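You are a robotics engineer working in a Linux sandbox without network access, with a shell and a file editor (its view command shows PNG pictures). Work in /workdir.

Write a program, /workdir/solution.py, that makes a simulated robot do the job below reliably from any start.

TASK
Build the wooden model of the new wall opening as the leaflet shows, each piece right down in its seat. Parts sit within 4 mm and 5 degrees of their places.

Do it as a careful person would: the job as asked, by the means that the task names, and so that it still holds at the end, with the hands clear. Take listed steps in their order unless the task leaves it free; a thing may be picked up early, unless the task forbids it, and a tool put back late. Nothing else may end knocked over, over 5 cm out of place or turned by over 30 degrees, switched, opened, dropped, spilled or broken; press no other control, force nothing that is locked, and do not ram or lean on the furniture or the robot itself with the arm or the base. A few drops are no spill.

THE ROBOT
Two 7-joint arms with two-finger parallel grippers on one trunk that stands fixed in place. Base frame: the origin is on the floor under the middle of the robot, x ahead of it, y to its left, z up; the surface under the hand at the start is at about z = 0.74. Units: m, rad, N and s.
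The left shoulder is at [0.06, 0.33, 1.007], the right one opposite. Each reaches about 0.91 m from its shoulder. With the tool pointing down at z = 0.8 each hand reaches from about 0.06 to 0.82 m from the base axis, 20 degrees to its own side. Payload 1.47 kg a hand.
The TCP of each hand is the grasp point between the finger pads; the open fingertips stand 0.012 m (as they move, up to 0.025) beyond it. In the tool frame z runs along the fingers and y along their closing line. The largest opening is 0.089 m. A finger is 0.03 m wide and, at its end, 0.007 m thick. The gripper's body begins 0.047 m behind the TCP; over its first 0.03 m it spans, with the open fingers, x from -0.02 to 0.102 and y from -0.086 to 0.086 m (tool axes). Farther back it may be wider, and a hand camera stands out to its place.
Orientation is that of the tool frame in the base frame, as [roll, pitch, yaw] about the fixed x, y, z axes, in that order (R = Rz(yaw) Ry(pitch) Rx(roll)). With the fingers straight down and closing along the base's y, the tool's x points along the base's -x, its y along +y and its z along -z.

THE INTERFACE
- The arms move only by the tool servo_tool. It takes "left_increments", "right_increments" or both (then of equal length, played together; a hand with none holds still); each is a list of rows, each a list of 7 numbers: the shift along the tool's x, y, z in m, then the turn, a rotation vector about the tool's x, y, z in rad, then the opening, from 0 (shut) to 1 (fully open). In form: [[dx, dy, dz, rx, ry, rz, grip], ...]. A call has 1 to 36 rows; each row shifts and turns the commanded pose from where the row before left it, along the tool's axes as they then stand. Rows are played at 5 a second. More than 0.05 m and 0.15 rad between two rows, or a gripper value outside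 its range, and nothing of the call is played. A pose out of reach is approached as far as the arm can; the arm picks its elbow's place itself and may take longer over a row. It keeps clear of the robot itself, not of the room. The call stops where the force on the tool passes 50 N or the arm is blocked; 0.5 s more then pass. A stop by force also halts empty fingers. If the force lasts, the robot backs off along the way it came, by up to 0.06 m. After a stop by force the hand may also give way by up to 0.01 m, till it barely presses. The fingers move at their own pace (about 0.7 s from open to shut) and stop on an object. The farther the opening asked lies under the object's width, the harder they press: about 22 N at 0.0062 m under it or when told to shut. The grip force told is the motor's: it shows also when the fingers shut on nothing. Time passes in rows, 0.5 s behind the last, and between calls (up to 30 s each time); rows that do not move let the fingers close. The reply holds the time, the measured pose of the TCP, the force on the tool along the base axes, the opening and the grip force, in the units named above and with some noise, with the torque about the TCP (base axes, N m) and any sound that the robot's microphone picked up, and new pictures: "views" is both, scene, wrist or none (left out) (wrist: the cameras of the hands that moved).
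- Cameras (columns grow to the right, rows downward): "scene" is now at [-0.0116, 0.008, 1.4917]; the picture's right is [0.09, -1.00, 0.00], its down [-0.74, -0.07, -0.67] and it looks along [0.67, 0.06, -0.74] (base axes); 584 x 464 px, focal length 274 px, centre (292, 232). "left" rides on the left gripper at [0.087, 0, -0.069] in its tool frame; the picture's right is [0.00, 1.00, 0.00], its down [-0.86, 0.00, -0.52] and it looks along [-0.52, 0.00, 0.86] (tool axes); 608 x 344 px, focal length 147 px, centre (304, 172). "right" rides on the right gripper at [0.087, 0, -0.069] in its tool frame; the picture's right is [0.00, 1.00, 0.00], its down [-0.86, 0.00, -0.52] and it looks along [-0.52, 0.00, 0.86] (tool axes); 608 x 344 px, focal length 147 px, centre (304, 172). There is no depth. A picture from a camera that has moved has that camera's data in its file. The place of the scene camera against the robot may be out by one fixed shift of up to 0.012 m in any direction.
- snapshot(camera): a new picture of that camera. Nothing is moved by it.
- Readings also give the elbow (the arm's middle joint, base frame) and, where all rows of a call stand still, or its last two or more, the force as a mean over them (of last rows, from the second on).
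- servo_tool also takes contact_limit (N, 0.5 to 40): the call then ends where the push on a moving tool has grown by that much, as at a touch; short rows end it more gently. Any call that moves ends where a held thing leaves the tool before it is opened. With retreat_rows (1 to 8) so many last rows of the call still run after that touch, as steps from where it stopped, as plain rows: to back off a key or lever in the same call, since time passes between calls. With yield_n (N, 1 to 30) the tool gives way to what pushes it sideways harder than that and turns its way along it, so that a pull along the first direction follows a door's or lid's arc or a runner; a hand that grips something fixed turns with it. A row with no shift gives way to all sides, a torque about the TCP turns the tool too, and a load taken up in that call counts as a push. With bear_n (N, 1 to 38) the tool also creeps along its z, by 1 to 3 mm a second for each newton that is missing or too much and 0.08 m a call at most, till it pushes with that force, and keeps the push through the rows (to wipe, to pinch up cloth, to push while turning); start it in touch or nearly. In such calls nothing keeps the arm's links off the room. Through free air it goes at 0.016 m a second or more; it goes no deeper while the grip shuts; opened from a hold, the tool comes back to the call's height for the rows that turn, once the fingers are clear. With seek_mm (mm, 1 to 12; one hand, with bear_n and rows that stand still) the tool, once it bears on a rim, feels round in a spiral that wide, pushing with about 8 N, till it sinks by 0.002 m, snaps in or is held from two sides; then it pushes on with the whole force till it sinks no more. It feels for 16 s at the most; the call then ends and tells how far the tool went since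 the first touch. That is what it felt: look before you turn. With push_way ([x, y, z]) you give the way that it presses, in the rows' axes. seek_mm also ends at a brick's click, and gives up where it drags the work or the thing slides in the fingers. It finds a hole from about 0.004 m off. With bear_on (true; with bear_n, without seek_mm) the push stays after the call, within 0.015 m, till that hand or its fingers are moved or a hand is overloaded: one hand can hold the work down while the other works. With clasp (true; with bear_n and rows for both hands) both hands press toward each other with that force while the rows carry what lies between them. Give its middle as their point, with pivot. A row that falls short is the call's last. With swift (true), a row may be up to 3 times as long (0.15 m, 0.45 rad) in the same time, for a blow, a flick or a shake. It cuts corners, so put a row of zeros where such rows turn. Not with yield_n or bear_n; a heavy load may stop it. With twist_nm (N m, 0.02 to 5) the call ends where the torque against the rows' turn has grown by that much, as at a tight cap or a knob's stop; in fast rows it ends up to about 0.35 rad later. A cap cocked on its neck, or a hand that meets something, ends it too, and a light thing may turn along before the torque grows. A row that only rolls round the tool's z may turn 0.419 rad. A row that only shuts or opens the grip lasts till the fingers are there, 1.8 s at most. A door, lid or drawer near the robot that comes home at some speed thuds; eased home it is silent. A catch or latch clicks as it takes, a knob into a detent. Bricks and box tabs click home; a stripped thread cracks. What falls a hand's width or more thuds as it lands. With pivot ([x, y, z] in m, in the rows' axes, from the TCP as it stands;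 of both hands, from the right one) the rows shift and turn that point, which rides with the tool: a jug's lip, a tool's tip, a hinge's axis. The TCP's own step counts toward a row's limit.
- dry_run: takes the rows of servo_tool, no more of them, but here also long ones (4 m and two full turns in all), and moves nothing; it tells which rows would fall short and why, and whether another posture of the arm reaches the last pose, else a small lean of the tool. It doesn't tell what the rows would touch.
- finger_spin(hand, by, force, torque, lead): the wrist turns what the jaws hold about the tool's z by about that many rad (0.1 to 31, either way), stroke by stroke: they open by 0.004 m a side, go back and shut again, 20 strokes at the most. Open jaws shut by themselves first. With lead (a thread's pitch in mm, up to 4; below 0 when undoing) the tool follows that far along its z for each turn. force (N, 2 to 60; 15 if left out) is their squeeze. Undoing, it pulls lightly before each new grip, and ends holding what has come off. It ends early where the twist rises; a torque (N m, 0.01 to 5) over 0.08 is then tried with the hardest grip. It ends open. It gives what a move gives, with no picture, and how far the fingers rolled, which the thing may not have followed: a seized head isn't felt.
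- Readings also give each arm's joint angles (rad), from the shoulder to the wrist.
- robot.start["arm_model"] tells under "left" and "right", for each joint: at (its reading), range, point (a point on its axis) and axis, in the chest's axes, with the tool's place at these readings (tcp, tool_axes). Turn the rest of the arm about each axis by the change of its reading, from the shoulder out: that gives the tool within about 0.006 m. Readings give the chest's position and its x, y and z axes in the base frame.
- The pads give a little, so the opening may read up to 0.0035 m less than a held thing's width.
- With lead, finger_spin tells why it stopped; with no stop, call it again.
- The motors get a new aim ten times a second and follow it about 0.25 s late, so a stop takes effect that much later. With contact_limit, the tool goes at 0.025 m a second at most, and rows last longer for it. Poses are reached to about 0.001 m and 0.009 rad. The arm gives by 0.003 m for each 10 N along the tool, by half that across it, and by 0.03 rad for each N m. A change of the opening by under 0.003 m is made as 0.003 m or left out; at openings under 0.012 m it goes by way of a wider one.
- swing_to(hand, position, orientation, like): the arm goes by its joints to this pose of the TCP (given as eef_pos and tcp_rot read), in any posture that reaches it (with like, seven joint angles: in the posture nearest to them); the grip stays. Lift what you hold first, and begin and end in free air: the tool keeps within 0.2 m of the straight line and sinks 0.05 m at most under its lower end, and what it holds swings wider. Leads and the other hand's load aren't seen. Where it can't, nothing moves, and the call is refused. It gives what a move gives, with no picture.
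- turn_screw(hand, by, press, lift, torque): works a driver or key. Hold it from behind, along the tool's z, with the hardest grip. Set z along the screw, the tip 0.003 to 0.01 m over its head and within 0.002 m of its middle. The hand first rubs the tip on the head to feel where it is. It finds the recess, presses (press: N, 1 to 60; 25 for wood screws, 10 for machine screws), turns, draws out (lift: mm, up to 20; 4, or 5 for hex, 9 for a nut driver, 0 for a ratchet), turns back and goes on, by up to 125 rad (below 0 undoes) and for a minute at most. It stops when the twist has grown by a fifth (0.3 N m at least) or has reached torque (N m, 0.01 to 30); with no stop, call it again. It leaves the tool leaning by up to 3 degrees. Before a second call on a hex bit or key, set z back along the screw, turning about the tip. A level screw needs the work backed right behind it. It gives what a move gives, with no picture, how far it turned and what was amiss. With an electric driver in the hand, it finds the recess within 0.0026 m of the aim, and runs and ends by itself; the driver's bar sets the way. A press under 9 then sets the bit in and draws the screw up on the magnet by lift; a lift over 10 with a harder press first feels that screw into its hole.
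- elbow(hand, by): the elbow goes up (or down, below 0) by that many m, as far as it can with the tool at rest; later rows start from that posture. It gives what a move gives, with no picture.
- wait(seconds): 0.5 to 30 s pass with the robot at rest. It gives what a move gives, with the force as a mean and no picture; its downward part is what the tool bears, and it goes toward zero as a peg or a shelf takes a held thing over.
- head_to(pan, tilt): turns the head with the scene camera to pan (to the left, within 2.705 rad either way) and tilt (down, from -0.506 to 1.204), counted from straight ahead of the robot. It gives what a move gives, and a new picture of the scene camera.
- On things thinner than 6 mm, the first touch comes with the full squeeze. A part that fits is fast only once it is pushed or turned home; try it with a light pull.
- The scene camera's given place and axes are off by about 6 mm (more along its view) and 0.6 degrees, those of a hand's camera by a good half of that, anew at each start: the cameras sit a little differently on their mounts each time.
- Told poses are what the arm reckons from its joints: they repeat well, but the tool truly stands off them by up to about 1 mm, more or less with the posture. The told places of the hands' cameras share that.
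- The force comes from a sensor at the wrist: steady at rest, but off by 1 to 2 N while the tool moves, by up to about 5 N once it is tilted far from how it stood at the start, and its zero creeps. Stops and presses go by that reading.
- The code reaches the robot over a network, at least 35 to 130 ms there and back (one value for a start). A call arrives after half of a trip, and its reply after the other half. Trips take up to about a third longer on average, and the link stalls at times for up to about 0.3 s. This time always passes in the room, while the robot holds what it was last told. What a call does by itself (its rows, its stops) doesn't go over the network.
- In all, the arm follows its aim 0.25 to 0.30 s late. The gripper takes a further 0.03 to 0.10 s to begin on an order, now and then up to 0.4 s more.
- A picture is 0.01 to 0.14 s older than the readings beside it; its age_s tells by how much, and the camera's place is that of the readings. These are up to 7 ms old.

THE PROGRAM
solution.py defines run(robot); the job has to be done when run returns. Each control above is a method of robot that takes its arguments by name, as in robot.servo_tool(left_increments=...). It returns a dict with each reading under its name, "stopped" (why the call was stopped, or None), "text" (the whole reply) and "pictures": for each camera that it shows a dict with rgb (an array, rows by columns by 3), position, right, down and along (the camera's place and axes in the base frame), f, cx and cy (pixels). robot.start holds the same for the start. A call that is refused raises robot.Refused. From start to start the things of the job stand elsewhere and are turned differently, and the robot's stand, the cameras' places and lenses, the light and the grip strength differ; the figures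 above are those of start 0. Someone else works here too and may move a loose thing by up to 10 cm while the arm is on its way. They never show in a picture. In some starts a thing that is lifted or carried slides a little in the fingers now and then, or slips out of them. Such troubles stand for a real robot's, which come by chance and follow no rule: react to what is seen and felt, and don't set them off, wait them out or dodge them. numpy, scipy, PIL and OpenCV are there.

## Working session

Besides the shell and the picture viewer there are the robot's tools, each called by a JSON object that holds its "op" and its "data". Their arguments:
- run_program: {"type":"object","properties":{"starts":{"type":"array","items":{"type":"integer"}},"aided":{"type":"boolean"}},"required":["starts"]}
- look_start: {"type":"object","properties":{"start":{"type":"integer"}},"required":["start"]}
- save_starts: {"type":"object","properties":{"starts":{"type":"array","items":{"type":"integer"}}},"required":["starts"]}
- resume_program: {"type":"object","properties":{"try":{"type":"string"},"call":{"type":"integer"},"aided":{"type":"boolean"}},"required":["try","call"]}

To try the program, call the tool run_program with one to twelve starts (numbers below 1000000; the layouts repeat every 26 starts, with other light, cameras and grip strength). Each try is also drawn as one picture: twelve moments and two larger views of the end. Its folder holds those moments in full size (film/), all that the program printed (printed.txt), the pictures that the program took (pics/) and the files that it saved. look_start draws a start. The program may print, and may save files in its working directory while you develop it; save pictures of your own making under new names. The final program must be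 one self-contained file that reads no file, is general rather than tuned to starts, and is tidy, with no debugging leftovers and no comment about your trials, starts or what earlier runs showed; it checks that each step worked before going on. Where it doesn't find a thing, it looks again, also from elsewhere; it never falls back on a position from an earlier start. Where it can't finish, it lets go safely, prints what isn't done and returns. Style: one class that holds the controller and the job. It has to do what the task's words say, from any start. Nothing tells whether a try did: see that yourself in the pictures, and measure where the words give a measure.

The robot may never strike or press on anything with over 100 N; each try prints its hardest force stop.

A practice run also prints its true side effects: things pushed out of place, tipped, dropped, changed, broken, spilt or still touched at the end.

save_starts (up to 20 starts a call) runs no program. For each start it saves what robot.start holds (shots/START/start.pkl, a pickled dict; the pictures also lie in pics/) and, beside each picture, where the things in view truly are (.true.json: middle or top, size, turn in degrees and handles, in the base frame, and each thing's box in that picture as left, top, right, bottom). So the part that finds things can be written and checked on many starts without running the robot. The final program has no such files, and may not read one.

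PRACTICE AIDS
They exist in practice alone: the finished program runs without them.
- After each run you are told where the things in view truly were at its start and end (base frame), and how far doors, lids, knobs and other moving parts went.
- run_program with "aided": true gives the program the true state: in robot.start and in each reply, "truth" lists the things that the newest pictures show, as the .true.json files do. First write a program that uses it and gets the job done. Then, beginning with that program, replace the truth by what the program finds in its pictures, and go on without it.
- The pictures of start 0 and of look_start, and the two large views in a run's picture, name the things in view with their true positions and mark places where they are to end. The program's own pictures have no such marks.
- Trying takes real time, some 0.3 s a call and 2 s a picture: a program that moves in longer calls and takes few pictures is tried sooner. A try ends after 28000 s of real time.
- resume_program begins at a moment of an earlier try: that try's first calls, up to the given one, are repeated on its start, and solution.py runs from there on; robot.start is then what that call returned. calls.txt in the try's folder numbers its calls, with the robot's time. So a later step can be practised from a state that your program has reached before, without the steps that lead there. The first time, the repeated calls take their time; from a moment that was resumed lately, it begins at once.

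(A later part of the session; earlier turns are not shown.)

```bash
cd /workdir && cat src/a_math.py src/b_shapes.py
```

```text
"""Builds the wooden framing model of the new wall opening, as its leaflet shows."""
import functools
import itertools
import math
from types import SimpleNamespace as Record

import cv2
import numpy as np
from scipy.ndimage import map_coordinates, uniform_filter1d
from scipy.spatial.transform import Rotation

MM = 0.001
HANDS = ("left", "right")
SIDE = {"left": 1.0, "right": -1.0}
OTHER = {"left": "right", "right": "left"}
FULL_OPENING = 0.089
FINGERS_DOWN = np.diag([1.0, -1.0, -1.0])


# Frames are 4 x 4 matrices.

def rotation(vector):
    return cv2.Rodrigues(np.asarray(vector, float))[0]


def rotvec(matrix):
    return Rotation.from_matrix(matrix).as_rotvec()


def pose(position=(0.0, 0.0, 0.0), matrix=None):
    result = np.eye(4)
    result[:3, 3] = position
    if matrix is not None:
        result[:3, :3] = matrix
    return result


def twisted(twist):
    return pose(twist[:3], rotation(twist[3:]))


def flat_pose(x, y, z, yaw=0.0):
    return pose((x, y, z), rotation((0.0, 0.0, yaw)))


def inverse(frame):
    back = frame[:3, :3].T
    return pose(-back @ frame[:3, 3], back)


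def apply(frame, points):
    return np.asarray(points) @ frame[:3, :3].T + frame[:3, 3]


def turned(point, vector):
    """A turn about a point."""
    return pose(point, rotation(vector)) @ pose(-np.asarray(point))


def carried(frame, balls):
    """Balls (x, y, z, radius) that ride with a frame."""
    return np.c_[apply(frame, balls[:, :3]), balls[:, 3]]


def shifted(frame, offset):
    return pose(offset) @ frame


def raised(frame, height):
    return shifted(frame, (0.0, 0.0, height))


def wrap(angle):
    return (angle + math.pi) % (2 * math.pi) - math.pi


def yaw_of(frame):
    return math.atan2(frame[1, 0], frame[0, 0])


def distance(first, second):
    return float(np.linalg.norm(first[:3, 3] - second[:3, 3]))


def angle_between(first, second):
    return float(np.linalg.norm(rotvec(first[:3, :3].T @ second[:3, :3])))


def alignment(start, end):
    """The smallest turn, as a rotation vector, that lays one unit vector along the line of another."""
    axis = np.cross(start, end) * math.copysign(1.0, start @ end)
    size = max(np.linalg.norm(axis), 1e-9)
    return axis / size * math.asin(min(1.0, size))


def tool_pose(position, heading, tilt, roll=0.0):
    """Tool with its camera towards the heading and its fingers leaning that way by tilt, to the left by roll."""
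    turn = rotation((0, 0, heading)) @ rotation((roll, 0, 0)) @ rotation((0, -tilt, 0))
    return pose(position, turn @ FINGERS_DOWN)


def lean_and_spin(frame):
    """Splits a tool's orientation into a lean from straight down and a spin about the fingers."""
    x, y, z = frame[:3, 2]
    size = math.hypot(x, y)
    lean = np.array([y, -x, 0.0]) * math.atan2(size, -z) / max(size, 1e-9)
    upright = rotation(-lean) @ frame[:3, 0]
    return lean, math.atan2(upright[1], upright[0])


# Shapes are given in mm, from the middle of a thing's underside. A box is (x0, x1, y0, y1, z0, z1).

def outline(x0, x1, y0, y1, z):
    corners = [(x0, y0, z), (x1, y0, z), (x1, y1, z), (x0, y1, z)]
    return list(zip(corners, corners[1:] + corners[:1]))


def uprights(x0, x1, y0, y1, z0, z1):
    return [((x, y, z0), (x, y, z1)) for x in (x0, x1) for y in (y0, y1)]


def box_edges(x0, x1, y0, y1, z0, z1):
    return outline(x0, x1, y0, y1, z0) + outline(x0, x1, y0, y1, z1) + uprights(x0, x1, y0, y1, z0, z1)


def hole(x, y, z):
    return outline(x - 5.3, x + 5.3, y - 9.3, y + 9.3, z)


def notched_top(half_length, plain, notched, notch_back, z):
    """Outline of a top face with the six joist notches in one of its long sides."""
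    corners = [(half_length, notched, z), (half_length, plain, z), (-half_length, plain, z), (-half_length, notched, z)]
    for x in NOTCHES:
        corners += [(x - 5.3, notched, z), (x - 5.3, notch_back, z), (x + 5.3, notch_back, z), (x + 5.3, notched, z)]
    return list(zip(corners, corners[1:] + corners[:1]))


def spread(low, high, pitch, margin=0.5):
    count = max(1, round((high - low) / pitch))
    return low + (high - low) * (np.arange(count) + margin) / (count - 1 + 2 * margin)


def shape(painted, edges):
    """Solid boxes, points on their faces with the paint there, and points along the visible edges."""
    boxes = np.array([box for box, _ in painted], float).reshape(-1, 3, 2).transpose(0, 2, 1)
    spots, paints, points, ways = [], [], [], []
    for (low, high), (_, paint) in zip(boxes, painted):
        for axis, level in itertools.product(range(3), range(2)):
            grid = [spread(low[i], high[i], max(9, (high[i] - low[i]) / 12)) for i in range(3)]
            grid[axis] = [(low, high)[level][axis]]
            face = list(itertools.product(*grid))
            if min(np.delete(high - low, axis)) > 4:
                spots += face
                paints += [paint] * len(face)
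    for start, end in np.array(edges, float):
        length = np.linalg.norm(end - start)
        for share in spread(0, length, min(max(3.5, length / 24), length / 2), 0.8) / length:
            points.append(start + share * (end - start))
            ways.append(end - start)
    balls = [(*middle, 0.6 * min(high - low)) for low, high in boxes if min(high - low) < 40 and max(high - low) > 40
             for middle in itertools.product(*(spread(low[i], high[i], max(9, 0.7 * min(high - low))) for i in range(3)))]
    low, high = boxes[:, 0].min(0) * MM, boxes[:, 1].max(0) * MM
    return Record(boxes=boxes * MM, coats=[paint for _, paint in painted], balls=np.array(balls) * MM,
                  corners=np.array([corner for box in boxes for corner in itertools.product(*box.T)]) * MM,
                  high=high, size=high - low, middle=(low + high) / 2, along=int(np.argmax(high - low)),
                  spots=np.array(spots) * MM, paints=np.array(paints), points=np.array(points) * MM, ways=np.array(ways) * MM)


def stud_shape(length, paint):
    edges = uprights(-5, 5, -9, 9, 6, length - 6) + outline(-3.5, 3.5, -7.5, 7.5, 0) + outline(-3.5, 3.5, -7.5, 7.5, length)
    return shape([((-5, 5, -9, 9, 4, length - 4), paint), ((-3.5, 3.5, -7.5, 7.5, 0, length), paint)],
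                 edges + outline(-5, 5, -9, 9, 5)[::2])


LW, LD, LY, LZ = 213, 187, 150, 268
NOTCHES = (-135, -81, -27, 27, 81, 135)
SHAPES = {
    "base": shape(
        [((-170, 170, -82, 82, 0, 37), "wood"), ((-170, 170, -82, -34, 37, 38), "wood"),
         ((-170, 170, -34, 56, 37, 38), "floor"), ((-170, 170, 56, 82, 38, 238), "white")],
        box_edges(-170, 170, -82, 82, 0, 38) + uprights(-170, 170, 56, 82, 38, 238)
        + notched_top(170, 82, 56, 68.3, 238) + [((-170, y, 38), (170, y, 38)) for y in (-34, 56)]
        + [edge for x in (-145, -88, -75, 75, 88, 145) for edge in hole(x, -50, 38)]),
    "rack": shape(
        [((-56, 56, -135, 135, 0, 24), "wood")],
        box_edges(-56, 56, -135, 135, 0, 24) + [edge for x in (-32, 32) for y in range(-112, 113, 56) for edge in hole(x, y, 24)]),
    "leaflet": shape(
        [((-LW, LW, 1, LD, 0, 3), "white")],
        outline(-LW, LW, 0, LD, 3) + [((-LW, LY, LZ), (LW, LY, LZ))] + [((x, 0, 3), (x, LY, LZ)) for x in (-LW, LW)]),
    "board": shape([((-LW, LW, 1, 6, 0, math.hypot(LY, LZ - 3)), "print")], outline(-LW, LW, 0, 0, 0)[:1]),
    "plate": shape(
        [((-156.5, 156.5, -16, 16, 0, 19), "wood"), ((-156.5, 156.5, -16, 2, 19, 33), "red")],
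        box_edges(-156.5, 156.5, -16, 16, 0, 19) + notched_top(156.5, -16, 2, -10.3, 33)),
    "header": shape(
        [((-82.7, 82.7, -14, 14, 0, 28), "orange")]
        + [((x, x + 6.8, y, y + 4.7, 0, 28), "orange") for x in (-89.5, 82.7) for y in (-14, 9.3)],
        [((-89.5, y, z), (89.5, y, z)) for y in (-14, 14) for z in (0, 28)] + uprights(-89.5, 89.5, -14, 14, 0, 28)
        + [((x, -9.3, 28), (x, 9.3, 28)) for x in (-82.7, 82.7)]
        + [((x, y, 28), (x, y + 4.7, 28)) for x in (-89.5, 89.5) for y in (-14, 9.3)]
        + [edge for x in (-48, 0, 48) for edge in hole(x, 0, 28)]),
    "joist": shape([((-4.8, 4.8, -63.8, 63.8, 0.8, 21.2), "yellow")], box_edges(-4.8, 4.8, -63.8, 63.8, 0.8, 21.2)),
    "jack": stud_shape(140, "red"),
    "long": stud_shape(210, "wood"),
    "short": stud_shape(53, "wood"),
}
RACK_SLOTS = [("short", -32, -112)] + [(kind, x, y) for x in (-32, 32) for kind, y in
                                       (("short", -56), ("jack", 0), ("long", 56), ("long", 112))]
RACK_DEPTH = 4 * MM
BOARD = pose((0, 0, 3 * MM), rotation((-math.atan2(LY, LZ - 3), 0, 0)))

# Paints against the table's colour, as logarithms: red / green and blue / green, how these two change with
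# the brightness, their spreads, and the least brightness.
PAINTS = {
    "table": ((0.0, 0.0), (0.0, 0.0), (0.07, 0.09), -2.0),
    "white": ((-0.38, 0.34), (0.0, 0.0), (0.11, 0.12), 0.5),
    "wood": ((-0.10, -0.25), (-0.07, 0.11), (0.08, 0.14), 0.0),
    "yellow": ((-0.10, -0.56), (-0.06, 0.12), (0.08, 0.16), -0.4),
    "floor": ((0.29, -0.75), (0.0, 0.0), (0.11, 0.19), -0.8),
    "orange": ((0.41, -0.9), (-0.1, 0.0), (0.14, 0.28), -1.0),
    "red": ((0.38, -0.28), (0.0, 0.0), (0.15, 0.15), -0.7),
}


# The paints that a piece of each paint can't be told from.
LOOKALIKES = {"wood": ("wood", "yellow"), "yellow": ("wood", "yellow"), "orange": ("orange", "floor", "red"), "red": ("red", "orange")}


def bar(paint, height, half_x, half_y, gap):
    """Pattern of a painted rectangle with bare table around it."""
    x, y = half_x + gap, half_y + gap
    share = half_y / (half_x + half_y)
    return [(paint, height, [((-half_x, half_x, -half_y, half_y), 1.0),
                             ((x, x + 9, -half_y, half_y), -0.15 - 0.2 * share), ((-x - 9, -x, -half_y, half_y), -0.15 - 0.2 * share),
                             ((-half_x, half_x, y, y + 9), -0.35 + 0.2 * share), ((-half_x, half_x, -y - 9, -y), -0.35 + 0.2 * share)])]


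# What a thing looks like from above: layers of (paint, height, rectangles with their weights).
PATTERNS = {
    "base": [("white", 238, [((-170, 170, 56, 82), 0.5), ((-170, 170, 26, 46), -0.15), ((-170, 170, 92, 112), -0.15),
                             ((176, 200, 56, 82), -0.1), ((-200, -176, 56, 82), -0.1)]),
             ("floor", 38, [((-170, 170, -34, 30), 0.5)]), ("wood", 38, [((-170, 170, -82, -34), 0.4)])],
    "rack": bar("wood", 18, 56, 135, 8),
    "leaflet": [("white", 3, [((-LW, LW, 2, 14), 0.5), ((-LW, LW, -14, -2), -0.5)]),
                ("white", LZ, [((-LW, LW, LY - 14, LY - 2), 0.3), ((-LW, LW, LY + 4, LY + 16), -0.3)]),
                ("white", LZ / 2, [((s * (LW - 7) - 6, s * (LW - 7) + 6, LY / 2 - 20, LY / 2 + 20), 0.2) for s in (-1, 1)]
                 + [((s * (LW + 9) - 6, s * (LW + 9) + 6, LY / 2 - 20, LY / 2 + 20), -0.2) for s in (-1, 1)])],
    "plate": [(paint, height, [((x0, x1, y0 - 7, y1 - 7), weight) for (x0, x1, y0, y1), weight in parts])
              for paint, height, parts in bar("red", 28, 156, 9, 8)] + [("wood", 15, [((-156, 156, 4, 16), 0.3)])],
    "header": bar("orange", 18, 88, 14, 9),
    "joist": bar("yellow", 13, 5, 64, 9),
}

# How far a pose may be off before a fit: shifts (m) and turns (rad) along the thing's own axes.
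ON_TABLE = np.array([0.01, 0.01, 1e-4, 1e-4, 1e-4, 0.1])
ANYHOW = np.array([0.005, 0.005, 0.005, 0.1, 0.1, 0.1])
MOUNT_ERROR = np.array([0.003, 0.003, 0.004, 0.007, 0.007, 0.007])
POSTURE_ERROR = np.array([0.0005, 0.0005, 0.0005, 0.001, 0.001, 0.001])
BENCH = (0.16, 0.99, -0.66, 0.64)
PALM = np.array([0.023, 0.0, -0.046])
PADS = np.array([0.0, 0.0, 0.012])


def fingertip(opening):
    """How far the fingertips stand beyond the grasp point."""
    return math.sqrt(0.0547 ** 2 - (opening / 2 - 0.0095) ** 2) - 0.03


def hand_boxes(opening):
    inner, tip = opening / 2, fingertip(opening)
    right = np.array([[(-0.017, inner - 0.001, tip - 0.06), (0.017, inner + 0.009, tip + 0.001)],
                      [(-0.017, inner - 0.001, tip - 0.06), (0.017, inner + 0.016, tip - 0.03)],
                      [(-0.013, inner - 0.001, -0.08), (0.013, 0.056 + 0.37 * opening, tip - 0.045)]])
    left = np.sort(right * (1, -1, 1), axis=1)
    return np.concatenate([right, left, [[(-0.03, -0.055, -0.15), (PALM[0], 0.055, PALM[2])], [(-0.045, -0.045, -0.3), (0.045, 0.045, -0.12)]]])


def meetings(starts, ways, frame, boxes):
    """For each ray and box, after how much of its way the ray is in the box; infinite if never."""
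    back = inverse(frame)
    starts, ways = apply(back, starts)[..., None, :], (ways @ back[:3, :3].T)[:, None]
    ways = np.where(np.abs(ways) < 1e-9, 1e-9, ways)
    first, second = (boxes[:, 0] + 2e-4 - starts) / ways, (boxes[:, 1] - 2e-4 - starts) / ways
    enter, leave = np.minimum(first, second).max(2), np.maximum(first, second).min(2)
    return np.where((enter < leave) & (leave > 0), enter, np.inf)


def paint_chance(tone, paint):
    """For each pixel, how likely it shows that paint rather than the table or something else."""
    def likeness(name):
        hue, drift, spreads, dimmest = PAINTS[name]
        brightness = tone[..., 1:2]
        miss = (((tone[..., ::2] - brightness - hue - brightness * drift) / spreads) ** 2).sum(-1)
        return np.exp(-miss / 2) * np.clip((tone[..., 1] - dimmest) / 0.5 + 0.5, 0, 1)

    own = likeness(paint)
    rival = 0.0 if paint == "table" else likeness("table") * np.clip((1.2 - tone[..., 1]) / 0.6, 0, 1)
    return (own / (own + rival + 0.04)).astype(np.float32)


def stencil(parts, yaw, pitch):
    """A pattern's rectangles, turned by yaw, on a grid with that pitch."""
    size = math.ceil(max(math.hypot(max(-x0, x1), max(-y0, y1)) for (x0, x1, y0, y1), _ in parts) * MM / pitch) + 1
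    down, across = np.mgrid[-size:size + 1, -size:size + 1] * pitch / MM
    x, y = across * math.cos(yaw) + down * math.sin(yaw), down * math.cos(yaw) - across * math.sin(yaw)
    result = np.zeros(x.shape, np.float32)
    for (x0, x1, y0, y1), weight in parts:
        inside = np.minimum(np.minimum(x - x0, x1 - x), np.minimum(y - y0, y1 - y))
        cover = np.clip(inside * MM / pitch + 0.5, 0, 1)
        result += weight * cover / cover.sum()
    return result


def sample(image, pixels):
    pixels = np.asarray(pixels, np.float32)
    return cv2.remap(image, pixels[..., 0], pixels[..., 1], cv2.INTER_CUBIC, borderMode=cv2.BORDER_REPLICATE)


def level_edges(image):
    """For each pixel, how clearly the colour changes from row to row there or just beside it (0 to 1)."""
    change = np.linalg.norm(cv2.filter2D(image, -1, np.array([[0.7], [0.0], [-0.7]])), axis=2)
    level = cv2.dilate(np.linalg.norm(image, axis=2), np.ones((7, 1))) + 0.03
    return np.tanh(change / level / 0.2)


def best_rods(volume, length):
    """The straight rods of that length (in cells) that gather most from a volume, as (share, middle, direction)."""
    chance = np.random.default_rng(0)
    cells = np.argwhere(volume > max(0.1, 0.5 * volume.max())).astype(float)
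    if len(cells) < 2:
        return []
    first = cells[chance.integers(len(cells), size=40000)]
    ways = cells[chance.integers(len(cells), size=40000)] - first
    sizes = np.linalg.norm(ways, axis=1)
    keep = np.flatnonzero((sizes > 0.25 * length) & (sizes < length))[:4000]
    first, ways, steps = first[keep], ways[keep] / sizes[keep, None], np.arange(-round(length), round(length) + 1)
    values = map_coordinates(volume, np.moveaxis(first[:, None] + steps[:, None] * ways[:, None], 2, 0), order=1, cval=-1.0)
    shares = uniform_filter1d(values, round(length), axis=1, mode="constant", cval=-1.0)
    middles, shares = first + steps[shares.argmax(1), None] * ways, shares.max(1)
    rods = []
    while len(rods) < 3 and shares.max(initial=0.0) > 0.05:
        best = shares.argmax()
        rods.append((shares[best], middles[best], ways[best]))
        shares[(np.linalg.norm(middles - middles[best], axis=1) < 0.4 * length) & (np.abs(ways @ ways[best]) > 0.9)] = 0.0
    return rods


def nearest_edges(image, pixels, normals, reach):
    """Offset along each normal to the nearest strong change of colour, and a weight for its strength."""
    steps = np.arange(-reach - 0.75, reach + 0.76, 0.25)
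    profile = sample(image, pixels[:, None] + steps[:, None] * normals[:, None])
    slope = np.linalg.norm(profile[:, 4:] - profile[:, :-4], axis=2)
    contrast = slope / (np.linalg.norm(profile[:, 4:] + profile[:, :-4], axis=2) / 2 + 0.03)
    peak = (slope[:, 1:-1] >= slope[:, :-2]) & (slope[:, 1:-1] > slope[:, 2:])
    merit = peak * np.minimum(contrast[:, 1:-1], 0.5) * np.exp(-1.5 * (steps[3:-3] / reach) ** 2)
    rows, best = np.arange(len(pixels)), merit.argmax(1) + 1
    before, top, after = slope[rows, best - 1], slope[rows, best], slope[rows, best + 1]
    offset = steps[best + 2] + 0.125 * (before - after) / np.minimum(before - 2 * top + after, -1e-9)
    found = merit.max(1) > 0
    return np.where(found, offset, 0.0), found * np.clip((contrast[rows, best] - 0.06) / 0.2, 0, 1)


# The hand as balls (x, y, z, radius) in the tool frame, and the ways to hold the pieces.

HAND_BODY = np.array([(3, y, -66, 24) for y in (-30, -10, 10, 30)] + [(0, y, -100, 32) for y in (-20, 20)]
                     + [(0, 0, z, 44) for z in (-140, -180, -220, -255)]
                     + [(88, 0, -78, 22), (60, 0, -110, 14), (-48, 0, -95, 22)]) * MM

# The forearm as balls: ahead of the wrist, to its left, radius.
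FOREARM = np.array([(back, 0, 48) for back in (0, -70, -140, -210, -280)] + [(back, 50, 40) for back in (0, -70)]) * MM
CRUISE = 1.12


@functools.lru_cache(None)
def hand_balls(opening):
    inner, tip = opening / 2, fingertip(opening)
    balls = [(x, inner + 0.0035, tip - back, 0.004) for x in (-0.012, -0.004, 0.004, 0.012) for back in (0.003, 0.012, 0.021)]
    balls += [(x, inner + 0.008, tip - back, 0.009) for x in (-0.007, 0.007) for back in (0.036, 0.05)]
    balls += list(np.linspace((0, inner + 0.014, tip - 0.052, 0.01), (0, 0.043 + 0.37 * opening, -0.045 - 0.25 * opening, 0.01), 4))
    return np.concatenate([balls, np.array(balls) * (1, -1, 1, 1), HAND_BODY])


STUDS = ("jack", "long", "short")
# Width between the fingers, the piece's axis across them, how deep it sinks into its seat, the pieces that it meets there.
SPECS = {
    "jack": Record(width=0.010, across=0, depth=0.034, meets=None),
    "long": Record(width=0.010, across=0, depth=0.034, meets=None),
    "short": Record(width=0.010, across=0, depth=0.011, meets="header"),
    "joist": Record(width=0.010, across=0, depth=0.014, meets="plate"),
    "header": Record(width=0.028, across=1, depth=0.070, meets="long"),
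    "plate": Record(width=0.032, across=1, depth=0.009, meets="long"),
}
STEPS = ([("jack", x, -50, 4) for x in (75, -75)] + [("long", x, -50, 4) for x in (88, -88)] + [("header", 0, -50, 144)]
         + [("short", x, -50, 161) for x in (48, 0, -48)] + [("long", x, -50, 4) for x in (145, -145)]
         + [("plate", 0, -50, 205)] + [("joist", x, 4, 224) for x in NOTCHES])
HALF_TURN = flat_pose(0, 0, 0, math.pi)
RETRIES = np.array([(0, 0, 0), (0, 0, 0), (0, -1.3, 0), (0, 1.3, 0), (1.3, 0, 0), (-1.3, 0, 0), (0, -2.6, 0), (0, 2.6, 0)]) * MM
PICK_GAP, PLACE_GAP = 0.022, 0.014
DETOUR, HOPELESS = 3.0, 40.0
PATIENCE, STEPS_PER_SEAT = 16, 16
FELL_SHORT = "the arm fell short"
MEETING_PLACES = [flat_pose(x, 0.0, z, yaw) for z in (1.02, 1.12, 1.22) for x in (0.45, 0.35) for yaw in (0.0, 0.5, -0.5)]


@functools.lru_cache(None)
def symmetries(kind):
    """The turns after which a piece looks and fits the same."""
    axes = [] if kind == "plate" else np.eye(3)[2:] if kind == "header" else np.eye(3)
    return [np.eye(4)] + [turned(SHAPES[kind].middle, math.pi * axis) for axis in axes]


@functools.lru_cache(None)
def grips_for(kind, far):
    """Ways to hold a piece, the best first. With a swing, the fingers turn it on the table as they shut."""
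    size, spec = SHAPES[kind].high, SPECS[kind]
    length = 1 - spec.across
    shares = (0.0,) if kind in STUDS else (0.0, 0.3, -0.3, 0.55, -0.55, 0.8, -0.8) if far else (0.0, 0.25, -0.25, 0.5, -0.5)
    swings = (0.0, 0.25, -0.25, 0.5, -0.5, 0.7, -0.7) if far and kind not in STUDS else (0.0,)
    result = []
    for flip, share, tilt, swing in itertools.product((0, 1), shares, np.arange(0.0, 0.95 if far else 0.75, 0.1), swings):
        if swing and tilt < 0.35:
            continue
        position = np.zeros(3)
        position[length] = share * size[length]
        position[2] = size[2] - 0.012 * (kind != "short") if kind in STUDS else 0.003 + 0.0245 * math.cos(tilt) + 0.016 * math.sin(tilt)
        tool = tool_pose(position, (length / 2 + flip) * math.pi, tilt)
        pads = apply(tool, (0.0, 0.0, 0.02)) * (1, 1, 0)
        if kind in STUDS or abs(pads[length]) < size[length] - 0.008:
            result.append(Record(cost=4 * (tilt - 0.25) ** 2 + 12 * abs(position[length]) + 3 * abs(swing), tool=tool, proper=True,
                                 width=spec.width, swing=turned(pads, (0.0, 0.0, swing)),
                                 opening=min(FULL_OPENING, (spec.width + 0.045 * abs(math.sin(swing))) / math.cos(swing) + PICK_GAP)))
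    return sorted(result, key=lambda grip: grip.cost)


class Trouble(Exception):
    """A step did not work out."""
```

```bash
cd /workdir && cat src/c_see.py
```

```text
class Builder:
    def __init__(self, robot):
        self.robot = robot
        self.state = dict(robot.start)
        self.aim = {hand: self.tool(hand) for hand in HANDS}
        self.opening = {hand: FULL_OPENING for hand in HANDS}
        chest = np.array(robot.start["chest position"])
        self.shoulder = {hand: chest + robot.start["arm_model"][hand]["point"][0] for hand in HANDS}
        self.mount = {hand: np.zeros(6) for hand in HANDS}
        self.tint = {}
        self.table = 0.74
        self.things = []
        self.base = self.rack = None
        self.clutter = np.zeros((0, 2))
        self.last_seen = None
        self.tried = []
        self.setbacks = 0
        self.pulls_left = 8
        self.count = 0
        self.seats = [Record(kind=kind, local=pose(np.array(place) * MM), piece=None) for kind, *place in STEPS]

    # ---- what is where

    def add(self, kind, local, parent=None):
        """A thing stands on the table (no parent), in another thing, or in a hand (given by its name)."""
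        self.count += 1
        thing = Record(kind=kind, shape=SHAPES[kind], local=local, parent=parent, seat=None, proper=True, number=self.count)
        self.things.append(thing)
        return thing

    def anchor(self, parent):
        if parent is None:
            return pose((0.0, 0.0, self.table))
        return self.tool(parent) if parent in HANDS else self.frame(parent)

    def frame(self, thing):
        return self.anchor(thing.parent) @ thing.local

    def attach(self, thing, parent, frame):
        thing.parent, thing.local = parent, inverse(self.anchor(parent)) @ frame

    def belongs(self, thing, group):
        """Whether a thing is one of the group or stands in one of them."""
        return any(thing is other for other in group) or (isinstance(thing.parent, Record) and self.belongs(thing.parent, group))

    def forget(self, thing):
        self.things = [other for other in self.things if not self.belongs(other, [thing])]

    def tool(self, hand):
        turn = Rotation.from_euler("xyz", self.state[hand + "_tcp_rot"])
        return pose(self.state[hand + "_eef_pos"], turn.as_matrix())

    # ---- seeing

    def view_of(self, hand, picture):
        axes = np.array([picture["right"], picture["down"], picture["along"]], float).T
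        return Record(hand=hand, image=(np.asarray(picture["rgb"], np.float32) / 255) ** 2.2,
                      told=pose(picture["position"], Rotation.from_matrix(axes).as_matrix()), focal=picture["f"],
                      middle=np.array([picture["cx"], picture["cy"]]) - 0.5,
                      error=np.zeros(6), chances={}, tool=self.tool(hand), hands=[self.hand_solid(each) for each in HANDS])

    def hand_solid(self, hand):
        return self.tool(hand), hand_boxes(self.state[hand + "_opening"])

    def camera(self, view):
        return view.told @ twisted(self.mount[view.hand] + view.error)

    def project(self, view, points):
        seen = apply(inverse(self.camera(view)), points)
        return seen[..., :2] / np.maximum(seen[..., 2:], 1e-3) * view.focal + view.middle, seen

    def visible(self, view, points, ignore=()):
        pixels, seen = self.project(view, points)
        height, width = view.image.shape[:2]
        result = (seen[:, 2] > 0.02) & (pixels > 3).all(1) & (pixels < (width - 4, height - 4)).all(1)
        eye = self.camera(view)[:3, 3]
        solids = [(self.frame(thing), thing.shape.boxes) for thing in self.things if not self.belongs(thing, ignore)]
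        for frame, boxes in view.hands + solids:
            result[result] = (meetings(points[result], eye - points[result], frame, boxes) >= 1).all(1)
        return result

    def edge_terms(self, view, thing, pivot, reach):
        """Gaps (px) from a thing's edges to those in a picture, with weights and slopes by its twist and the camera's."""
        frame = self.frame(thing)
        points = apply(frame, thing.shape.points)
        keep = self.visible(view, points)
        points, ways = points[keep], thing.shape.ways[keep] @ frame[:3, :3].T
        pixels, seen = self.project(view, points)
        along = (self.project(view, points + ways * 0.001)[0] - pixels) * 1000
        size = np.linalg.norm(along, axis=1)
        normals = along[:, ::-1] * (1, -1) / np.maximum(size, 1e-9)[:, None]
        gaps, weights = nearest_edges(view.image, pixels, normals, reach) if keep.any() else (size, size)
        pull = np.c_[normals, -(normals * seen[:, :2]).sum(1) / seen[:, 2]] * view.focal / seen[:, 2:]
        own = pull @ self.camera(view)[:3, :3].T @ (frame @ pivot)[:3, :3]
        share = np.clip(size / reach ** 2 / 1.5, 0, 1)
        return Record(gaps=gaps, weights=weights * share, share=share,
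                      by_thing=np.c_[own, np.cross(apply(inverse(pivot), thing.shape.points[keep]), own)],
                      by_camera=-np.c_[pull, np.cross(seen, pull)])

    def fit(self, views, things, leeway, reaches=(3, 2, 1.5), pivot=np.eye(4), calibrate=False):
        """Moves things (and the cameras) till their edges lie on those in the pictures; gives the share that does."""
        count = len(things)
        starts = [thing.local for thing in things]
        values = np.array([np.zeros(6)] * count + [self.mount[hand] for hand in HANDS] + [view.error for view in views])
        stiffness = np.ravel([leeway] * count + [MOUNT_ERROR] * 2 + [POSTURE_ERROR] * len(views)) ** -2.0
        free = slice(None) if calibrate else slice(6 * count)
        for reach in reaches:
            terms, slopes = [], []
            for (shot, view), (index, thing) in itertools.product(enumerate(views), enumerate(things)):
                terms.append(self.edge_terms(view, thing, pivot, reach))
                slope = np.zeros((len(terms[-1].gaps), len(values), 6))
                slope[:, index] = terms[-1].by_thing
                slope[:, count + HANDS.index(view.hand)] = slope[:, count + 2 + shot] = terms[-1].by_camera
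                slopes.append(slope.reshape(len(slope), values.size)[:, free])
            slopes = np.concatenate(slopes)
            gaps, strength, share = (np.concatenate([vars(t)[key] for t in terms]) for key in ("gaps", "weights", "share"))
            step = np.zeros(slopes.shape[1])
            for _ in range(6):
                weights = 2.0 * strength / (1 + ((gaps - slopes @ step) / (reach / 4)) ** 2)
                normal = slopes.T @ (slopes * weights[:, None]) + np.diag(stiffness[free])
                step = np.linalg.solve(normal, slopes.T @ (weights * gaps) - (stiffness * values.ravel())[free])
            values.ravel()[free] += step
            for thing, start, twist in zip(things, starts, values):
                thing.local = start @ pivot @ twisted(twist) @ inverse(pivot)
            self.mount = dict(zip(HANDS, values[count:]))
            for view, error in zip(views, values[count + 2:]):
                view.error = error
        self.in_sight = float(share.sum())
        return float((strength * (np.abs(gaps - slopes @ step) < 0.7)).sum() / (self.in_sight + 4))

    def likeliest_slide(self, views, piece):
        """How a held piece has slid between the pads. Its cross edges stay in all pictures; those behind it move."""
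        view, across = views[-1], SPECS[piece.kind].across
        edges = np.median([level_edges(each.image) for each in views], axis=0).astype(np.float32)
        edges[int(self.project(view, apply(view.tool, PALM))[0][1]) - 1:] = 0.5
        keep = (piece.shape.ways[:, across] != 0) & self.visible(view, apply(self.frame(piece), piece.shape.points))
        points = apply(piece.local, piece.shape.points[keep]) - PADS
        shifts = np.array([(x, 0, z) for x in range(-12, 13) for z in range(-12, 13)]) * MM
        turns = np.arange(-0.2, 0.201, MM / max(0.04, np.abs(points).max(initial=0.0)))
        scores = np.zeros((len(turns), len(shifts)))
        for row, turn in enumerate(turns if keep.any() else ()):
            moved = points @ rotation((0, turn, 0)).T + PADS + shifts[:, None]
            scores[row] = sample(edges, self.project(view, apply(view.tool, moved))[0]).mean(1)
        plain = scores[np.abs(turns).argmin(), len(shifts) // 2]
        scores -= 0.1 * np.hypot(np.linalg.norm(shifts, axis=1) / 0.01, turns[:, None] / 0.15)
        row, column = np.unravel_index(scores.argmax(), scores.shape)
        self.note("slide", plain, scores.max(), shifts[column, ::2] * 1000, round(turns[row] * 1000))
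        return pose(shifts[column]) @ turned(PADS, (0, turns[row], 0))

    def chance(self, view, paint):
        """Picture of how likely each pixel shows a paint; the table's colour is the yardstick."""
        if not view.chances:
            ground = np.array(list(itertools.product(np.arange(0.22, 0.92, 0.012), np.arange(-0.42, 0.52, 0.012), [self.table])))
            keep = self.visible(view, ground)
            tones = sample(np.log(view.image + 0.003), self.project(view, ground[keep] if keep.any() else ground)[0][None])[0]
            hues = tones[:, ::2] - tones[:, 1:2]
            tint = self.tint.get(view.hand)
            brown = (hues > (0.15, -0.65)).all(1) if tint is None else (np.abs(hues - tint[::2] + tint[1]) < 0.12).all(1)
            view.tint = np.median(tones[brown] if brown.sum() > 20 else tones if tint is None else [tint], axis=0)
            view.tone = np.log(view.image + 0.003) - view.tint
        if paint not in view.chances:
            view.chances[paint] = paint_chance(view.tone, paint)
        return view.chances[paint]

    def paint_match(self, views, thing):
        """How much of a thing shows its paint, and how many of its spots are in sight."""
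        spots = apply(self.frame(thing), thing.shape.spots)
        found = []
        for view in views:
            keep = self.visible(view, spots)
            for paint in set(thing.shape.paints[keep]):
                pixels = self.project(view, spots[keep & (thing.shape.paints == paint)])[0]
                found += list(sample(self.chance(view, paint), pixels[None])[0])
        return sum(found) / (len(found) + 2), len(found)

    def plan_view(self, views, paint, height, xs, ys, ignore=(), unseen=0.0):
        """Map of a paint as if it all lay at that height, with known things and the fingers left out."""
        points = np.stack([*np.meshgrid(xs, ys), np.full((len(ys), len(xs)), self.table + height)], axis=-1)
        coarse = cv2.resize(points, (len(xs) // 3, len(ys) // 3))
        weights = np.full(points.shape[:2], 1e-3)
        total = unseen * weights
        for view in views:
            eye = self.camera(view)[:3, 3]
            if eye[2] > self.table + height + 0.03:
                behind = eye + (coarse - eye) * (eye[2] - self.table) / (eye[2] - self.table - height)
                free = self.visible(view, behind.reshape(-1, 3), ignore).reshape(coarse.shape[:2])
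                pixels, seen = self.project(view, points)
                weight = (cv2.resize(free.astype(np.float32), (len(xs), len(ys))) > 0.8) / (seen ** 2).sum(-1) ** 2
                total += weight * sample(self.chance(view, paint), pixels.clip(-9, 9999))
                weights += weight
        return (total / weights).astype(np.float32)

    def candidates(self, views, thing, area, yaws):
        """The few poses on the table, within the area, that match a thing's pattern best."""
        pattern = PATTERNS[thing.kind]
        size = max(np.abs(rectangle).max() for _, _, parts in pattern for rectangle, _ in parts) * MM
        pitch = float(np.clip(size / 40, 0.003, 0.005))
        xs, ys = np.arange(area[0] - size, area[1] + size, pitch), np.arange(area[2] - size, area[3] + size, pitch)
        maps = [self.plan_view(views, paint, height * MM, xs, ys, [thing]) for paint, height, _ in pattern]
        best, best_yaw = np.full(maps[0].shape, -1.0), np.zeros(maps[0].shape)
        for yaw in yaws:
            score = sum(cv2.filter2D(plan, -1, stencil(layer[2], yaw, pitch), borderType=cv2.BORDER_CONSTANT)
                        for plan, layer in zip(maps, pattern))
            best_yaw[score > best] = yaw
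            best = np.maximum(best, score)
        best[:, (xs < area[0]) | (xs > area[1])] = best[(ys < area[2]) | (ys > area[3])] = -1.0
        result = []
        while len(result) < 3 and best.max() > 0.2:
            row, column = np.unravel_index(best.argmax(), best.shape)
            result.append(flat_pose(xs[column], ys[row], 0.0, best_yaw[row, column]))
            cv2.circle(best, (int(column), int(row)), round(0.03 / pitch), -1.0, -1)
        return result

    def settle(self, views, thing, reaches=(5, 4, 3, 2, 1.5), leeway=ON_TABLE, paint=True):
        """Fits a thing that rests on something, and tells how well the pictures bear it out (0 to 1)."""
        support = self.fit(views, [thing], leeway, reaches, pose(thing.shape.middle, self.frame(thing)[:3, :3].T))
        if thing.kind == "leaflet" or not paint:
            return support
        studs = [other for other in self.of_kind("long", "jack") if other.parent is thing and thing.kind == "rack"]
        matches = [self.paint_match(views, part) for part in [thing] + studs]
        return support * math.sqrt(min(1.0, np.mean([match for match, count in matches if count] or [0.0]) / 0.7))

    def search(self, views, thing, near=False, least=0.6):
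        """Puts a thing where the pictures show it, near its last place or anywhere; tells whether they do."""
        last, area = thing.local, BENCH
        yaws, flips = np.arange(0, math.pi * (1 + (len(PATTERNS[thing.kind]) > 1)), 0.05), [np.eye(4)]
        if near:
            area, yaws = np.repeat(last[:2, 3], 2) + (-0.14, 0.14, -0.14, 0.14), yaw_of(last) + np.arange(-0.8, 0.81, 0.05)
        elif thing.kind in ("base", "rack", "plate"):
            flips.append(flat_pose(0, sum(PATTERNS[thing.kind][0][2][0][0][2:]) * MM, 0, math.pi))
        best, best_quality = last, least
        for local, flip in itertools.product(self.candidates(views, thing, area, yaws), flips):
            thing.local = local @ flip
            quality = self.settle(views, thing)
            if quality > best_quality:
                best, best_quality = thing.local, quality
        thing.local = best
        self.note("search", thing.kind, best_quality, best[:2, 3])
        return best_quality > least

    def discover(self, views, kind, least=0.6):
        """Adds a thing of that kind if the pictures show one that isn't known yet."""
        thing = self.add(kind, flat_pose(0.0, 0.0, -1.0))
        if kind == "leaflet":
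            self.add("board", BOARD, thing)
        if kind == "rack":
            for stud, x, y in RACK_SLOTS:
                self.add(stud, pose((x * MM, y * MM, RACK_DEPTH)), thing)
        if self.search(views, thing, least=least):
            return thing
        self.forget(thing)
        return None

    def scenery(self, view):
        """What the known things put into a picture of half its size: depth and paint."""
        rows, columns = np.mgrid[0.5:view.image.shape[0]:2, 0.5:view.image.shape[1]:2]
        camera = self.camera(view)
        rays = np.c_[(np.c_[columns.ravel(), rows.ravel()] - view.middle) / view.focal, np.ones(rows.size)] @ camera[:3, :3].T
        solids = view.hands + [(self.frame(thing), thing.shape.boxes) for thing in self.things]
        coats = ["hand"] * sum(len(boxes) for _, boxes in view.hands) + [coat for thing in self.things for coat in thing.shape.coats]
        depths = np.concatenate([meetings(camera[:3, 3], rays, frame, boxes) for frame, boxes in solids], axis=1)
        depth = depths.min(1).reshape(rows.shape)
        return depth, np.where(depth < np.inf, np.array(coats)[depths.argmin(1)].reshape(rows.shape), "table")

    def traces(self, view, kind, points):
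        """How much a picture speaks for (1) or against (-1) an unknown piece at these points, and which it sees."""
        paints = set(SHAPES[kind].coats)
        depth, coats = self.scenery(view)
        alike = np.isin(coats, ["print", "hand"] + [name for paint in paints for name in LOOKALIKES[paint]])
        alike = cv2.resize(cv2.dilate(alike.astype(np.float32), np.ones((3, 3))), view.image.shape[1::-1])
        evidence = np.minimum(2 * np.max([self.chance(view, paint) for paint in paints], axis=0) - 1, 1 - alike)
        pixels, seen = self.project(view, points)
        column, row = np.moveaxis(np.clip(pixels.round(), 0, np.array(view.image.shape[1::-1]) - 1).astype(int), -1, 0)
        sees = (np.abs(pixels - np.stack([column, row], axis=-1)) < 1).all(-1) & (seen[..., 2] < depth[row // 2, column // 2])
        return cv2.blur(evidence, (2, 2))[row, column] * sees, sees

    def rods(self, views, kind, area):
        """Poses in space along which the pictures show the paint of a piece that isn't known."""
        outer, pitch = SHAPES[kind], 0.006
        grid = np.moveaxis(np.mgrid[area[0]:area[1]:pitch, area[2]:area[3]:pitch, self.table:self.table + 0.28:pitch], 0, -1)
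        evidence, count = np.sum([self.traces(view, kind, grid) for view in views], axis=0)
        for share, middle, way in best_rods(evidence / (count + 1), outer.size.max() / pitch):
            self.note("rod", share, grid[0, 0, 0] + pitch * middle, way)
            across = np.cross((0.0, 0.0, 1.0), way) + (0.0, 1e-6, 0.0)
            across /= np.linalg.norm(across)
            axes = np.roll(np.c_[way, across, np.cross(way, across)], outer.along, axis=1)
            yield pose(grid[0, 0, 0] + pitch * middle, axes) @ pose(-outer.middle)

    def rest(self, piece):
        """Turns a piece's frame the right way up where its symmetry allows, and lays it level if it is on the table."""
        frame = max((self.frame(piece) @ turn for turn in symmetries(piece.kind)), key=lambda each: each[2, 2])
        corners = apply(frame, piece.shape.corners)
        middle, low = apply(frame, piece.shape.middle), corners[:, 2].min() - self.table
        axis = frame[:3, np.abs(frame[2, :3]).argmax()]
        flat = turned(middle, alignment(axis, np.array([0.0, 0.0, 1.0]))) @ frame
        if low < 0.004 and abs(axis[2]) > 0.9 and np.abs(apply(flat, piece.shape.corners) - corners).max() < 0.005:
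            frame = raised(flat, self.table + np.ptp(apply(flat, piece.shape.corners)[:, 2]) / 2 - middle[2])
        self.attach(piece, None, frame)

    def locate(self, views, kind, area):
        """Adds a piece that may lie or lean in any way, if the pictures show one that isn't known yet."""
        outer = SHAPES[kind]
        along, cross = np.eye(3)[outer.along], np.eye(3)[outer.along - 1]
        rolls = np.arange(0, math.pi * (1 + (kind in ("header", "plate"))), math.pi / 4)
        ends = [np.eye(4), turned(outer.middle, math.pi * cross)][:1 + (kind == "plate")]
        frames = [rod @ pose(-0.2 * np.sort(outer.size)[1] * rod[2, :3]) @ end @ turned(outer.middle, roll * along)
                  for rod in self.rods(views, kind, area) for roll in rolls for end in ends]
        frames += [self.frame(self.rack) @ pose((x * MM, y * MM, RACK_DEPTH)) for stud, x, y in RACK_SLOTS if stud == kind]
        frames += [self.seat_frame(seat) for seat in self.seats if seat.kind == kind and seat.piece is None][:1]
        frames = [frame for frame in frames if all(distance(frame, self.frame(other)) > 0.008 for other in self.of_kind(kind))]
        piece, fits = self.add(kind, np.eye(4)), []
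        for frame in frames:
            self.attach(piece, None, frame)
            self.settle(views, piece, (3, 2), ANYHOW)
            self.rest(piece)
            quality = self.settle(views, piece, (2, 1.5))
            fits.append(((quality - 0.4) * self.in_sight, quality, piece.local))
        merit, quality, piece.local = max(fits, key=lambda entry: entry[0], default=(0.0, 0.0, piece.local))
        self.note("locate", kind, merit, quality, apply(self.frame(piece), outer.middle), piece.local[2, :3])
        if quality > 0.5 and merit > 5:
            return piece
        self.forget(piece)
        return None

    def note(self, *words):
        pass

    def of_kind(self, *kinds):
        return [thing for thing in self.things if thing.kind in kinds]

    def look(self, hand):
        self.move(hand, self.aim[hand], views="wrist")
        return self.view_of(hand, self.state["pictures"][hand])
```

```bash
cd /workdir && cat src/d_move.py
```

```text
    # ---- moving

    def call(self, control, **arguments):
        reply = getattr(self.robot, control)(**arguments)
        self.state.update(reply)
        for hand in HANDS:
            piece = self.held(hand)
            if piece and self.opening[hand] == 0 and self.state[hand + "_opening"] < 0.005:
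                self.lose(piece)
                raise Trouble("the %s slipped out of the %s hand" % (piece.kind, hand))
        return reply

    def lose(self, piece):
        self.last_seen = apply(self.frame(piece), piece.shape.middle)
        if piece.seat:
            piece.seat.piece = None
        self.forget(piece)

    def held(self, hand):
        return next((thing for thing in self.things if thing.parent == hand), None)

    def force(self, hand):
        return np.array(self.state[hand + "_wrist_force"], float)

    def bearing(self, hand, position):
        return math.atan2(position[1] - self.shoulder[hand][1], position[0] - self.shoulder[hand][0])

    def posture(self, hand, tool):
        """The arm behind a tool pose with its elbow up: its stretch, two wrist angles and balls along the forearm."""
        axis, shoulder = tool[:3, 2], self.shoulder[hand]
        out = tool[:3, 3] - 0.247 * axis - shoulder
        radial = out - (out @ axis) * axis
        radial /= np.linalg.norm(radial)
        wrist = out - 0.076 * radial
        stretch = float(np.linalg.norm(wrist))
        slope = math.acos(min(1.0, (0.035 + stretch ** 2) / (0.7024 * stretch))) - math.asin(wrist[2] / stretch) + 0.222
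        x, y = wrist[:2] / np.linalg.norm(wrist[:2])
        forearm = np.array([(x * math.cos(slope), y * math.cos(slope), -math.sin(slope)), (-y, x, 0.0)])
        return Record(stretch=stretch, spin=math.atan2(radial @ tool[:3, 1], radial @ tool[:3, 0]),
                      bend=math.atan2(forearm[0] @ radial, forearm[0] @ axis),
                      balls=np.c_[shoulder + wrist + FOREARM[:, :2] @ forearm, FOREARM[:, 2]])

    def strain(self, hand, tool):
        """How awkward a tool pose is for an arm; infinite where it is out of reach."""
        arm = self.posture(hand, tool)
        if not 0.19 < arm.stretch < 0.64 or abs(arm.spin) > 2.5 or tool[1, 3] * SIDE[hand] < -0.26:
            return math.inf
        return 2000 * max(0.0, arm.stretch - 0.6) ** 2 + 0.08 * arm.spin ** 2 + 3 * max(0.0, 0.13 - arm.bend)

    def solids(self, placed_boxes):
        backs = np.array([inverse(frame) for frame, boxes in placed_boxes for _ in boxes]).reshape(-1, 4, 4)
        boxes = np.array([box for _, boxes in placed_boxes for box in boxes]).reshape(-1, 2, 3)
        return Record(turns=backs[:, :3, :3].reshape(-1, 3).T, shifts=backs[:, :3, 3] - boxes.mean(1), halves=(boxes[:, 1] - boxes[:, 0]) / 2)

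    def obstacles(self, ignore=(), hands=()):
        """The things that stand about, and these hands with what they hold."""
        return self.solids([(self.frame(thing), thing.shape.boxes) for thing in self.things
                            if not self.belongs(thing, ignore) and (thing.parent not in HANDS or thing.parent in hands)]
                           + [self.hand_solid(hand) for hand in hands])

    def gaps(self, balls, obstacles):
        """Distance from each ball to the nearest obstacle."""
        inside = np.abs((balls[:, :3] @ obstacles.turns).reshape(len(balls), -1, 3) + obstacles.shifts) - obstacles.halves
        return np.sqrt((np.maximum(inside, 0) ** 2).sum(2).min(1, initial=1.0)) - balls[:, 3]

    def placed(self, hand, tools, balls):
        """Balls that ride with the tool, and those of the forearm, at each of these tool poses."""
        return np.concatenate([carried(tool, balls) for tool in tools] + [self.posture(hand, tool).balls for tool in tools])

    def clearance(self, hand, tools, balls, obstacles, table=True):
        placed = self.placed(hand, tools, balls)
        floor = (placed[:, 2] - placed[:, 3]).min() - self.table if table else math.inf
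        return min(float(self.gaps(placed, obstacles).min()), floor)

    def load_balls(self, hand):
        piece = self.held(hand)
        if piece is None:
            return hand_balls(self.opening[hand])
        return np.concatenate([hand_balls(self.state[hand + "_opening"]), carried(piece.local, piece.shape.balls)])

    def between(self, hand, start, end, step, wrist=0.0):
        """Poses on the straight way between two, spinning the way that the last joint allows."""
        lean0, spin0 = lean_and_spin(start)
        lean1, spin1 = lean_and_spin(end)
        middle = self.bearing(hand, start[:3, 3]) + SIDE[hand] * wrist
        spin0 = middle + wrap(spin0 - middle)
        middle = self.bearing(hand, end[:3, 3])
        spin1 = spin0 + wrap(spin1 - spin0) if angle_between(start, end) < 0.2 else middle + wrap(spin1 - middle)
        angle = np.linalg.norm(lean1 - lean0) + abs(spin1 - spin0)
        count = max(1, math.ceil(max(distance(start, end) / step, angle / min(0.147, 5 * step)) - 1e-6))
        result = []
        for share in np.arange(1, count + 1) / count:
            turn = rotation(lean0 + share * (lean1 - lean0)) @ rotation((0, 0, spin0 + share * (spin1 - spin0)))
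            result.append(pose(start[:3, 3] + share * (end[:3, 3] - start[:3, 3]), turn @ FINGERS_DOWN))
        return result

    def path(self, hand, targets, step):
        poses, wrist = [self.aim[hand]], self.state[hand + "_joint angles"][6]
        for target in targets:
            poses += self.between(hand, poses[-1], target, step, wrist)
            wrist = 0.0
        return poses

    def move(self, hand, *targets, step=0.048, opening=None, **options):
        """Goes straight through the targets; gives why it was stopped, or None."""
        if opening is not None:
            self.opening[hand] = opening
        poses = self.path(hand, targets, step)
        grip = min(1.0, self.opening[hand] / FULL_OPENING)
        changes = [inverse(before) @ after for before, after in zip(poses, poses[1:])]
        rows = [[*map(float, change[:3, 3]), *map(float, rotvec(change[:3, :3])), grip] for change in changes]
        for first in range(0, len(rows), 36):
            stopped = self.call("servo_tool", **{hand + "_increments": rows[first:first + 36]}, **options)["stopped"]
            self.aim[hand] = poses[min(first + 36, len(rows))]
            if not stopped and (distance(self.aim[hand], self.tool(hand)) > 0.012 or angle_between(self.aim[hand], self.tool(hand)) > 0.08):
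                stopped = FELL_SHORT
            if stopped:
                self.aim[hand] = self.tool(hand)
                return stopped
        return None

    def set_fingers(self, hand, opening):
        self.move(hand, self.aim[hand], opening=opening)

    def within_reach(self, hand, tool, height):
        tool = raised(tool, height - tool[2, 3])
        bearing = self.bearing(hand, tool[:3, 3])
        for _ in range(30):
            if self.posture(hand, tool).stretch < 0.62:
                break
            tool = shifted(tool, (-0.01 * math.cos(bearing), -0.01 * math.sin(bearing), 0.0))
        return tool

    def routes(self, hand, start, goal):
        """Ways to the goal as lists of poses, the plain ones first."""
        yield [goal]
        top = max(start[2, 3], goal[2, 3])
        for height in top + np.array([0.0, 0.04, 0.08, 0.13, 0.19, 0.26, 0.33]):
            yield [self.within_reach(hand, start, height), self.within_reach(hand, goal, height), goal]
        chance = np.random.default_rng(0)
        for _ in range(150):
            height = top + chance.uniform(0.0, 0.3)
            ends = []
            for end in (start, goal):
                side = shifted(end, chance.uniform((-0.15, -0.12, 0.0), (0.04, 0.12, 0.0)))
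                ends.append([self.within_reach(hand, side, end[2, 3] + chance.uniform(0, 1) ** 2 * (height - end[2, 3])),
                             self.within_reach(hand, side, height)])
            yield ends[0] + ends[1][::-1] + [goal]

    def best_route(self, hand, goal):
        start, balls, obstacles = self.aim[hand], self.load_balls(hand), self.obstacles(hands=[OTHER[hand]])
        spare = [self.clearance(hand, [end], balls, obstacles) for end in (start, goal)]
        best, best_margin = None, -math.inf
        for route in self.routes(hand, start, goal):
            margin = math.inf
            for tool in self.path(hand, route, 0.015)[1:]:
                wanted = min(0.028, *(room - 0.002 + 0.2 * distance(tool, end) for room, end in zip(spare, (start, goal))))
                stretch = self.posture(hand, tool).stretch
                margin = min(margin, self.clearance(hand, [tool], balls, obstacles) - wanted, 0.645 - stretch, stretch - 0.17)
                if margin <= best_margin:
                    break
            if margin > best_margin:
                best, best_margin = route, margin
            if best_margin >= 0:
                break
        self.note("route", len(best), round(best_margin, 3))
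        if best_margin < -0.018:
            raise Trouble("no free way for the %s hand" % hand)
        return best

    def travel(self, hand, goal, slack=0.0):
        """Goes to the goal through free air; where the arm falls short by more than the slack, it tries anew."""
        for _ in range(3):
            stopped = self.move(hand, *self.best_route(hand, goal))
            if not stopped or (stopped == FELL_SHORT and distance(self.tool(hand), goal) < slack):
                return
            if stopped != FELL_SHORT:
                break
        raise Trouble("the %s hand was stopped on its way: %s" % (hand, stopped))

    def straighten(self, hand, goal):
        """The elbow drifts sideways as the arm works; high over the goal, it is swung back up."""
        if abs(self.state[hand + "_joint angles"][2]) < 0.25:
            return
        high = self.within_reach(hand, goal, CRUISE + max(0.0, self.load_depth(hand, goal)))
        self.travel(hand, high, slack=0.05)
        angles = self.state[hand + "_joint angles"]
        like = [-SIDE[hand] * self.bearing(hand, high[:3, 3]), 0.3, 0.0, angles[3], 0.0, angles[5], 0.0]
        try:
            self.call("swing_to", hand=hand, position=high[:3, 3].tolist(), like=like,
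                      orientation=Rotation.from_matrix(high[:3, :3]).as_euler("xyz").tolist())
        except self.robot.Refused:
            return
        self.aim[hand] = self.tool(hand)

    def load_depth(self, hand, tool):
        """How far what a hand holds hangs below its fingertips."""
        return tool[2, 3] - 0.025 - apply(tool, self.load_balls(hand)[:, :3])[:, 2].min()

    def park(self, hand):
        goal = tool_pose((0.30, 0.54 * SIDE[hand], 1.14), 0.3 * SIDE[hand], 0.2)
        if distance(self.aim[hand], goal) > 0.06:
            self.travel(hand, goal, slack=0.06)

    def use(self, hand):
        self.park(OTHER[hand])

    def steer(self, hand, target, points, tolerance=0.0006):
        """Nudges the tool till these points, given in its frame, are where the target pose has them."""
        middle = pose(points.mean(0))
        for _ in range(4):
            miss = apply(target, points) - apply(self.tool(hand), points)
            self.note("steer", (miss * 1000).round(1).tolist())
            if np.abs(miss[:, :2]).max() < tolerance and np.abs(miss[:, 2]).max() < 0.002:
                break
            error = inverse(self.tool(hand) @ middle) @ target @ middle
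            nudge = twisted(np.r_[0.8 * error[:3, 3], 0.6 * rotvec(error[:3, :3])])
            if self.move(hand, self.aim[hand] @ middle @ nudge @ inverse(middle), step=0.01):
                raise Trouble("the %s hand was stopped while lining up" % hand)
```

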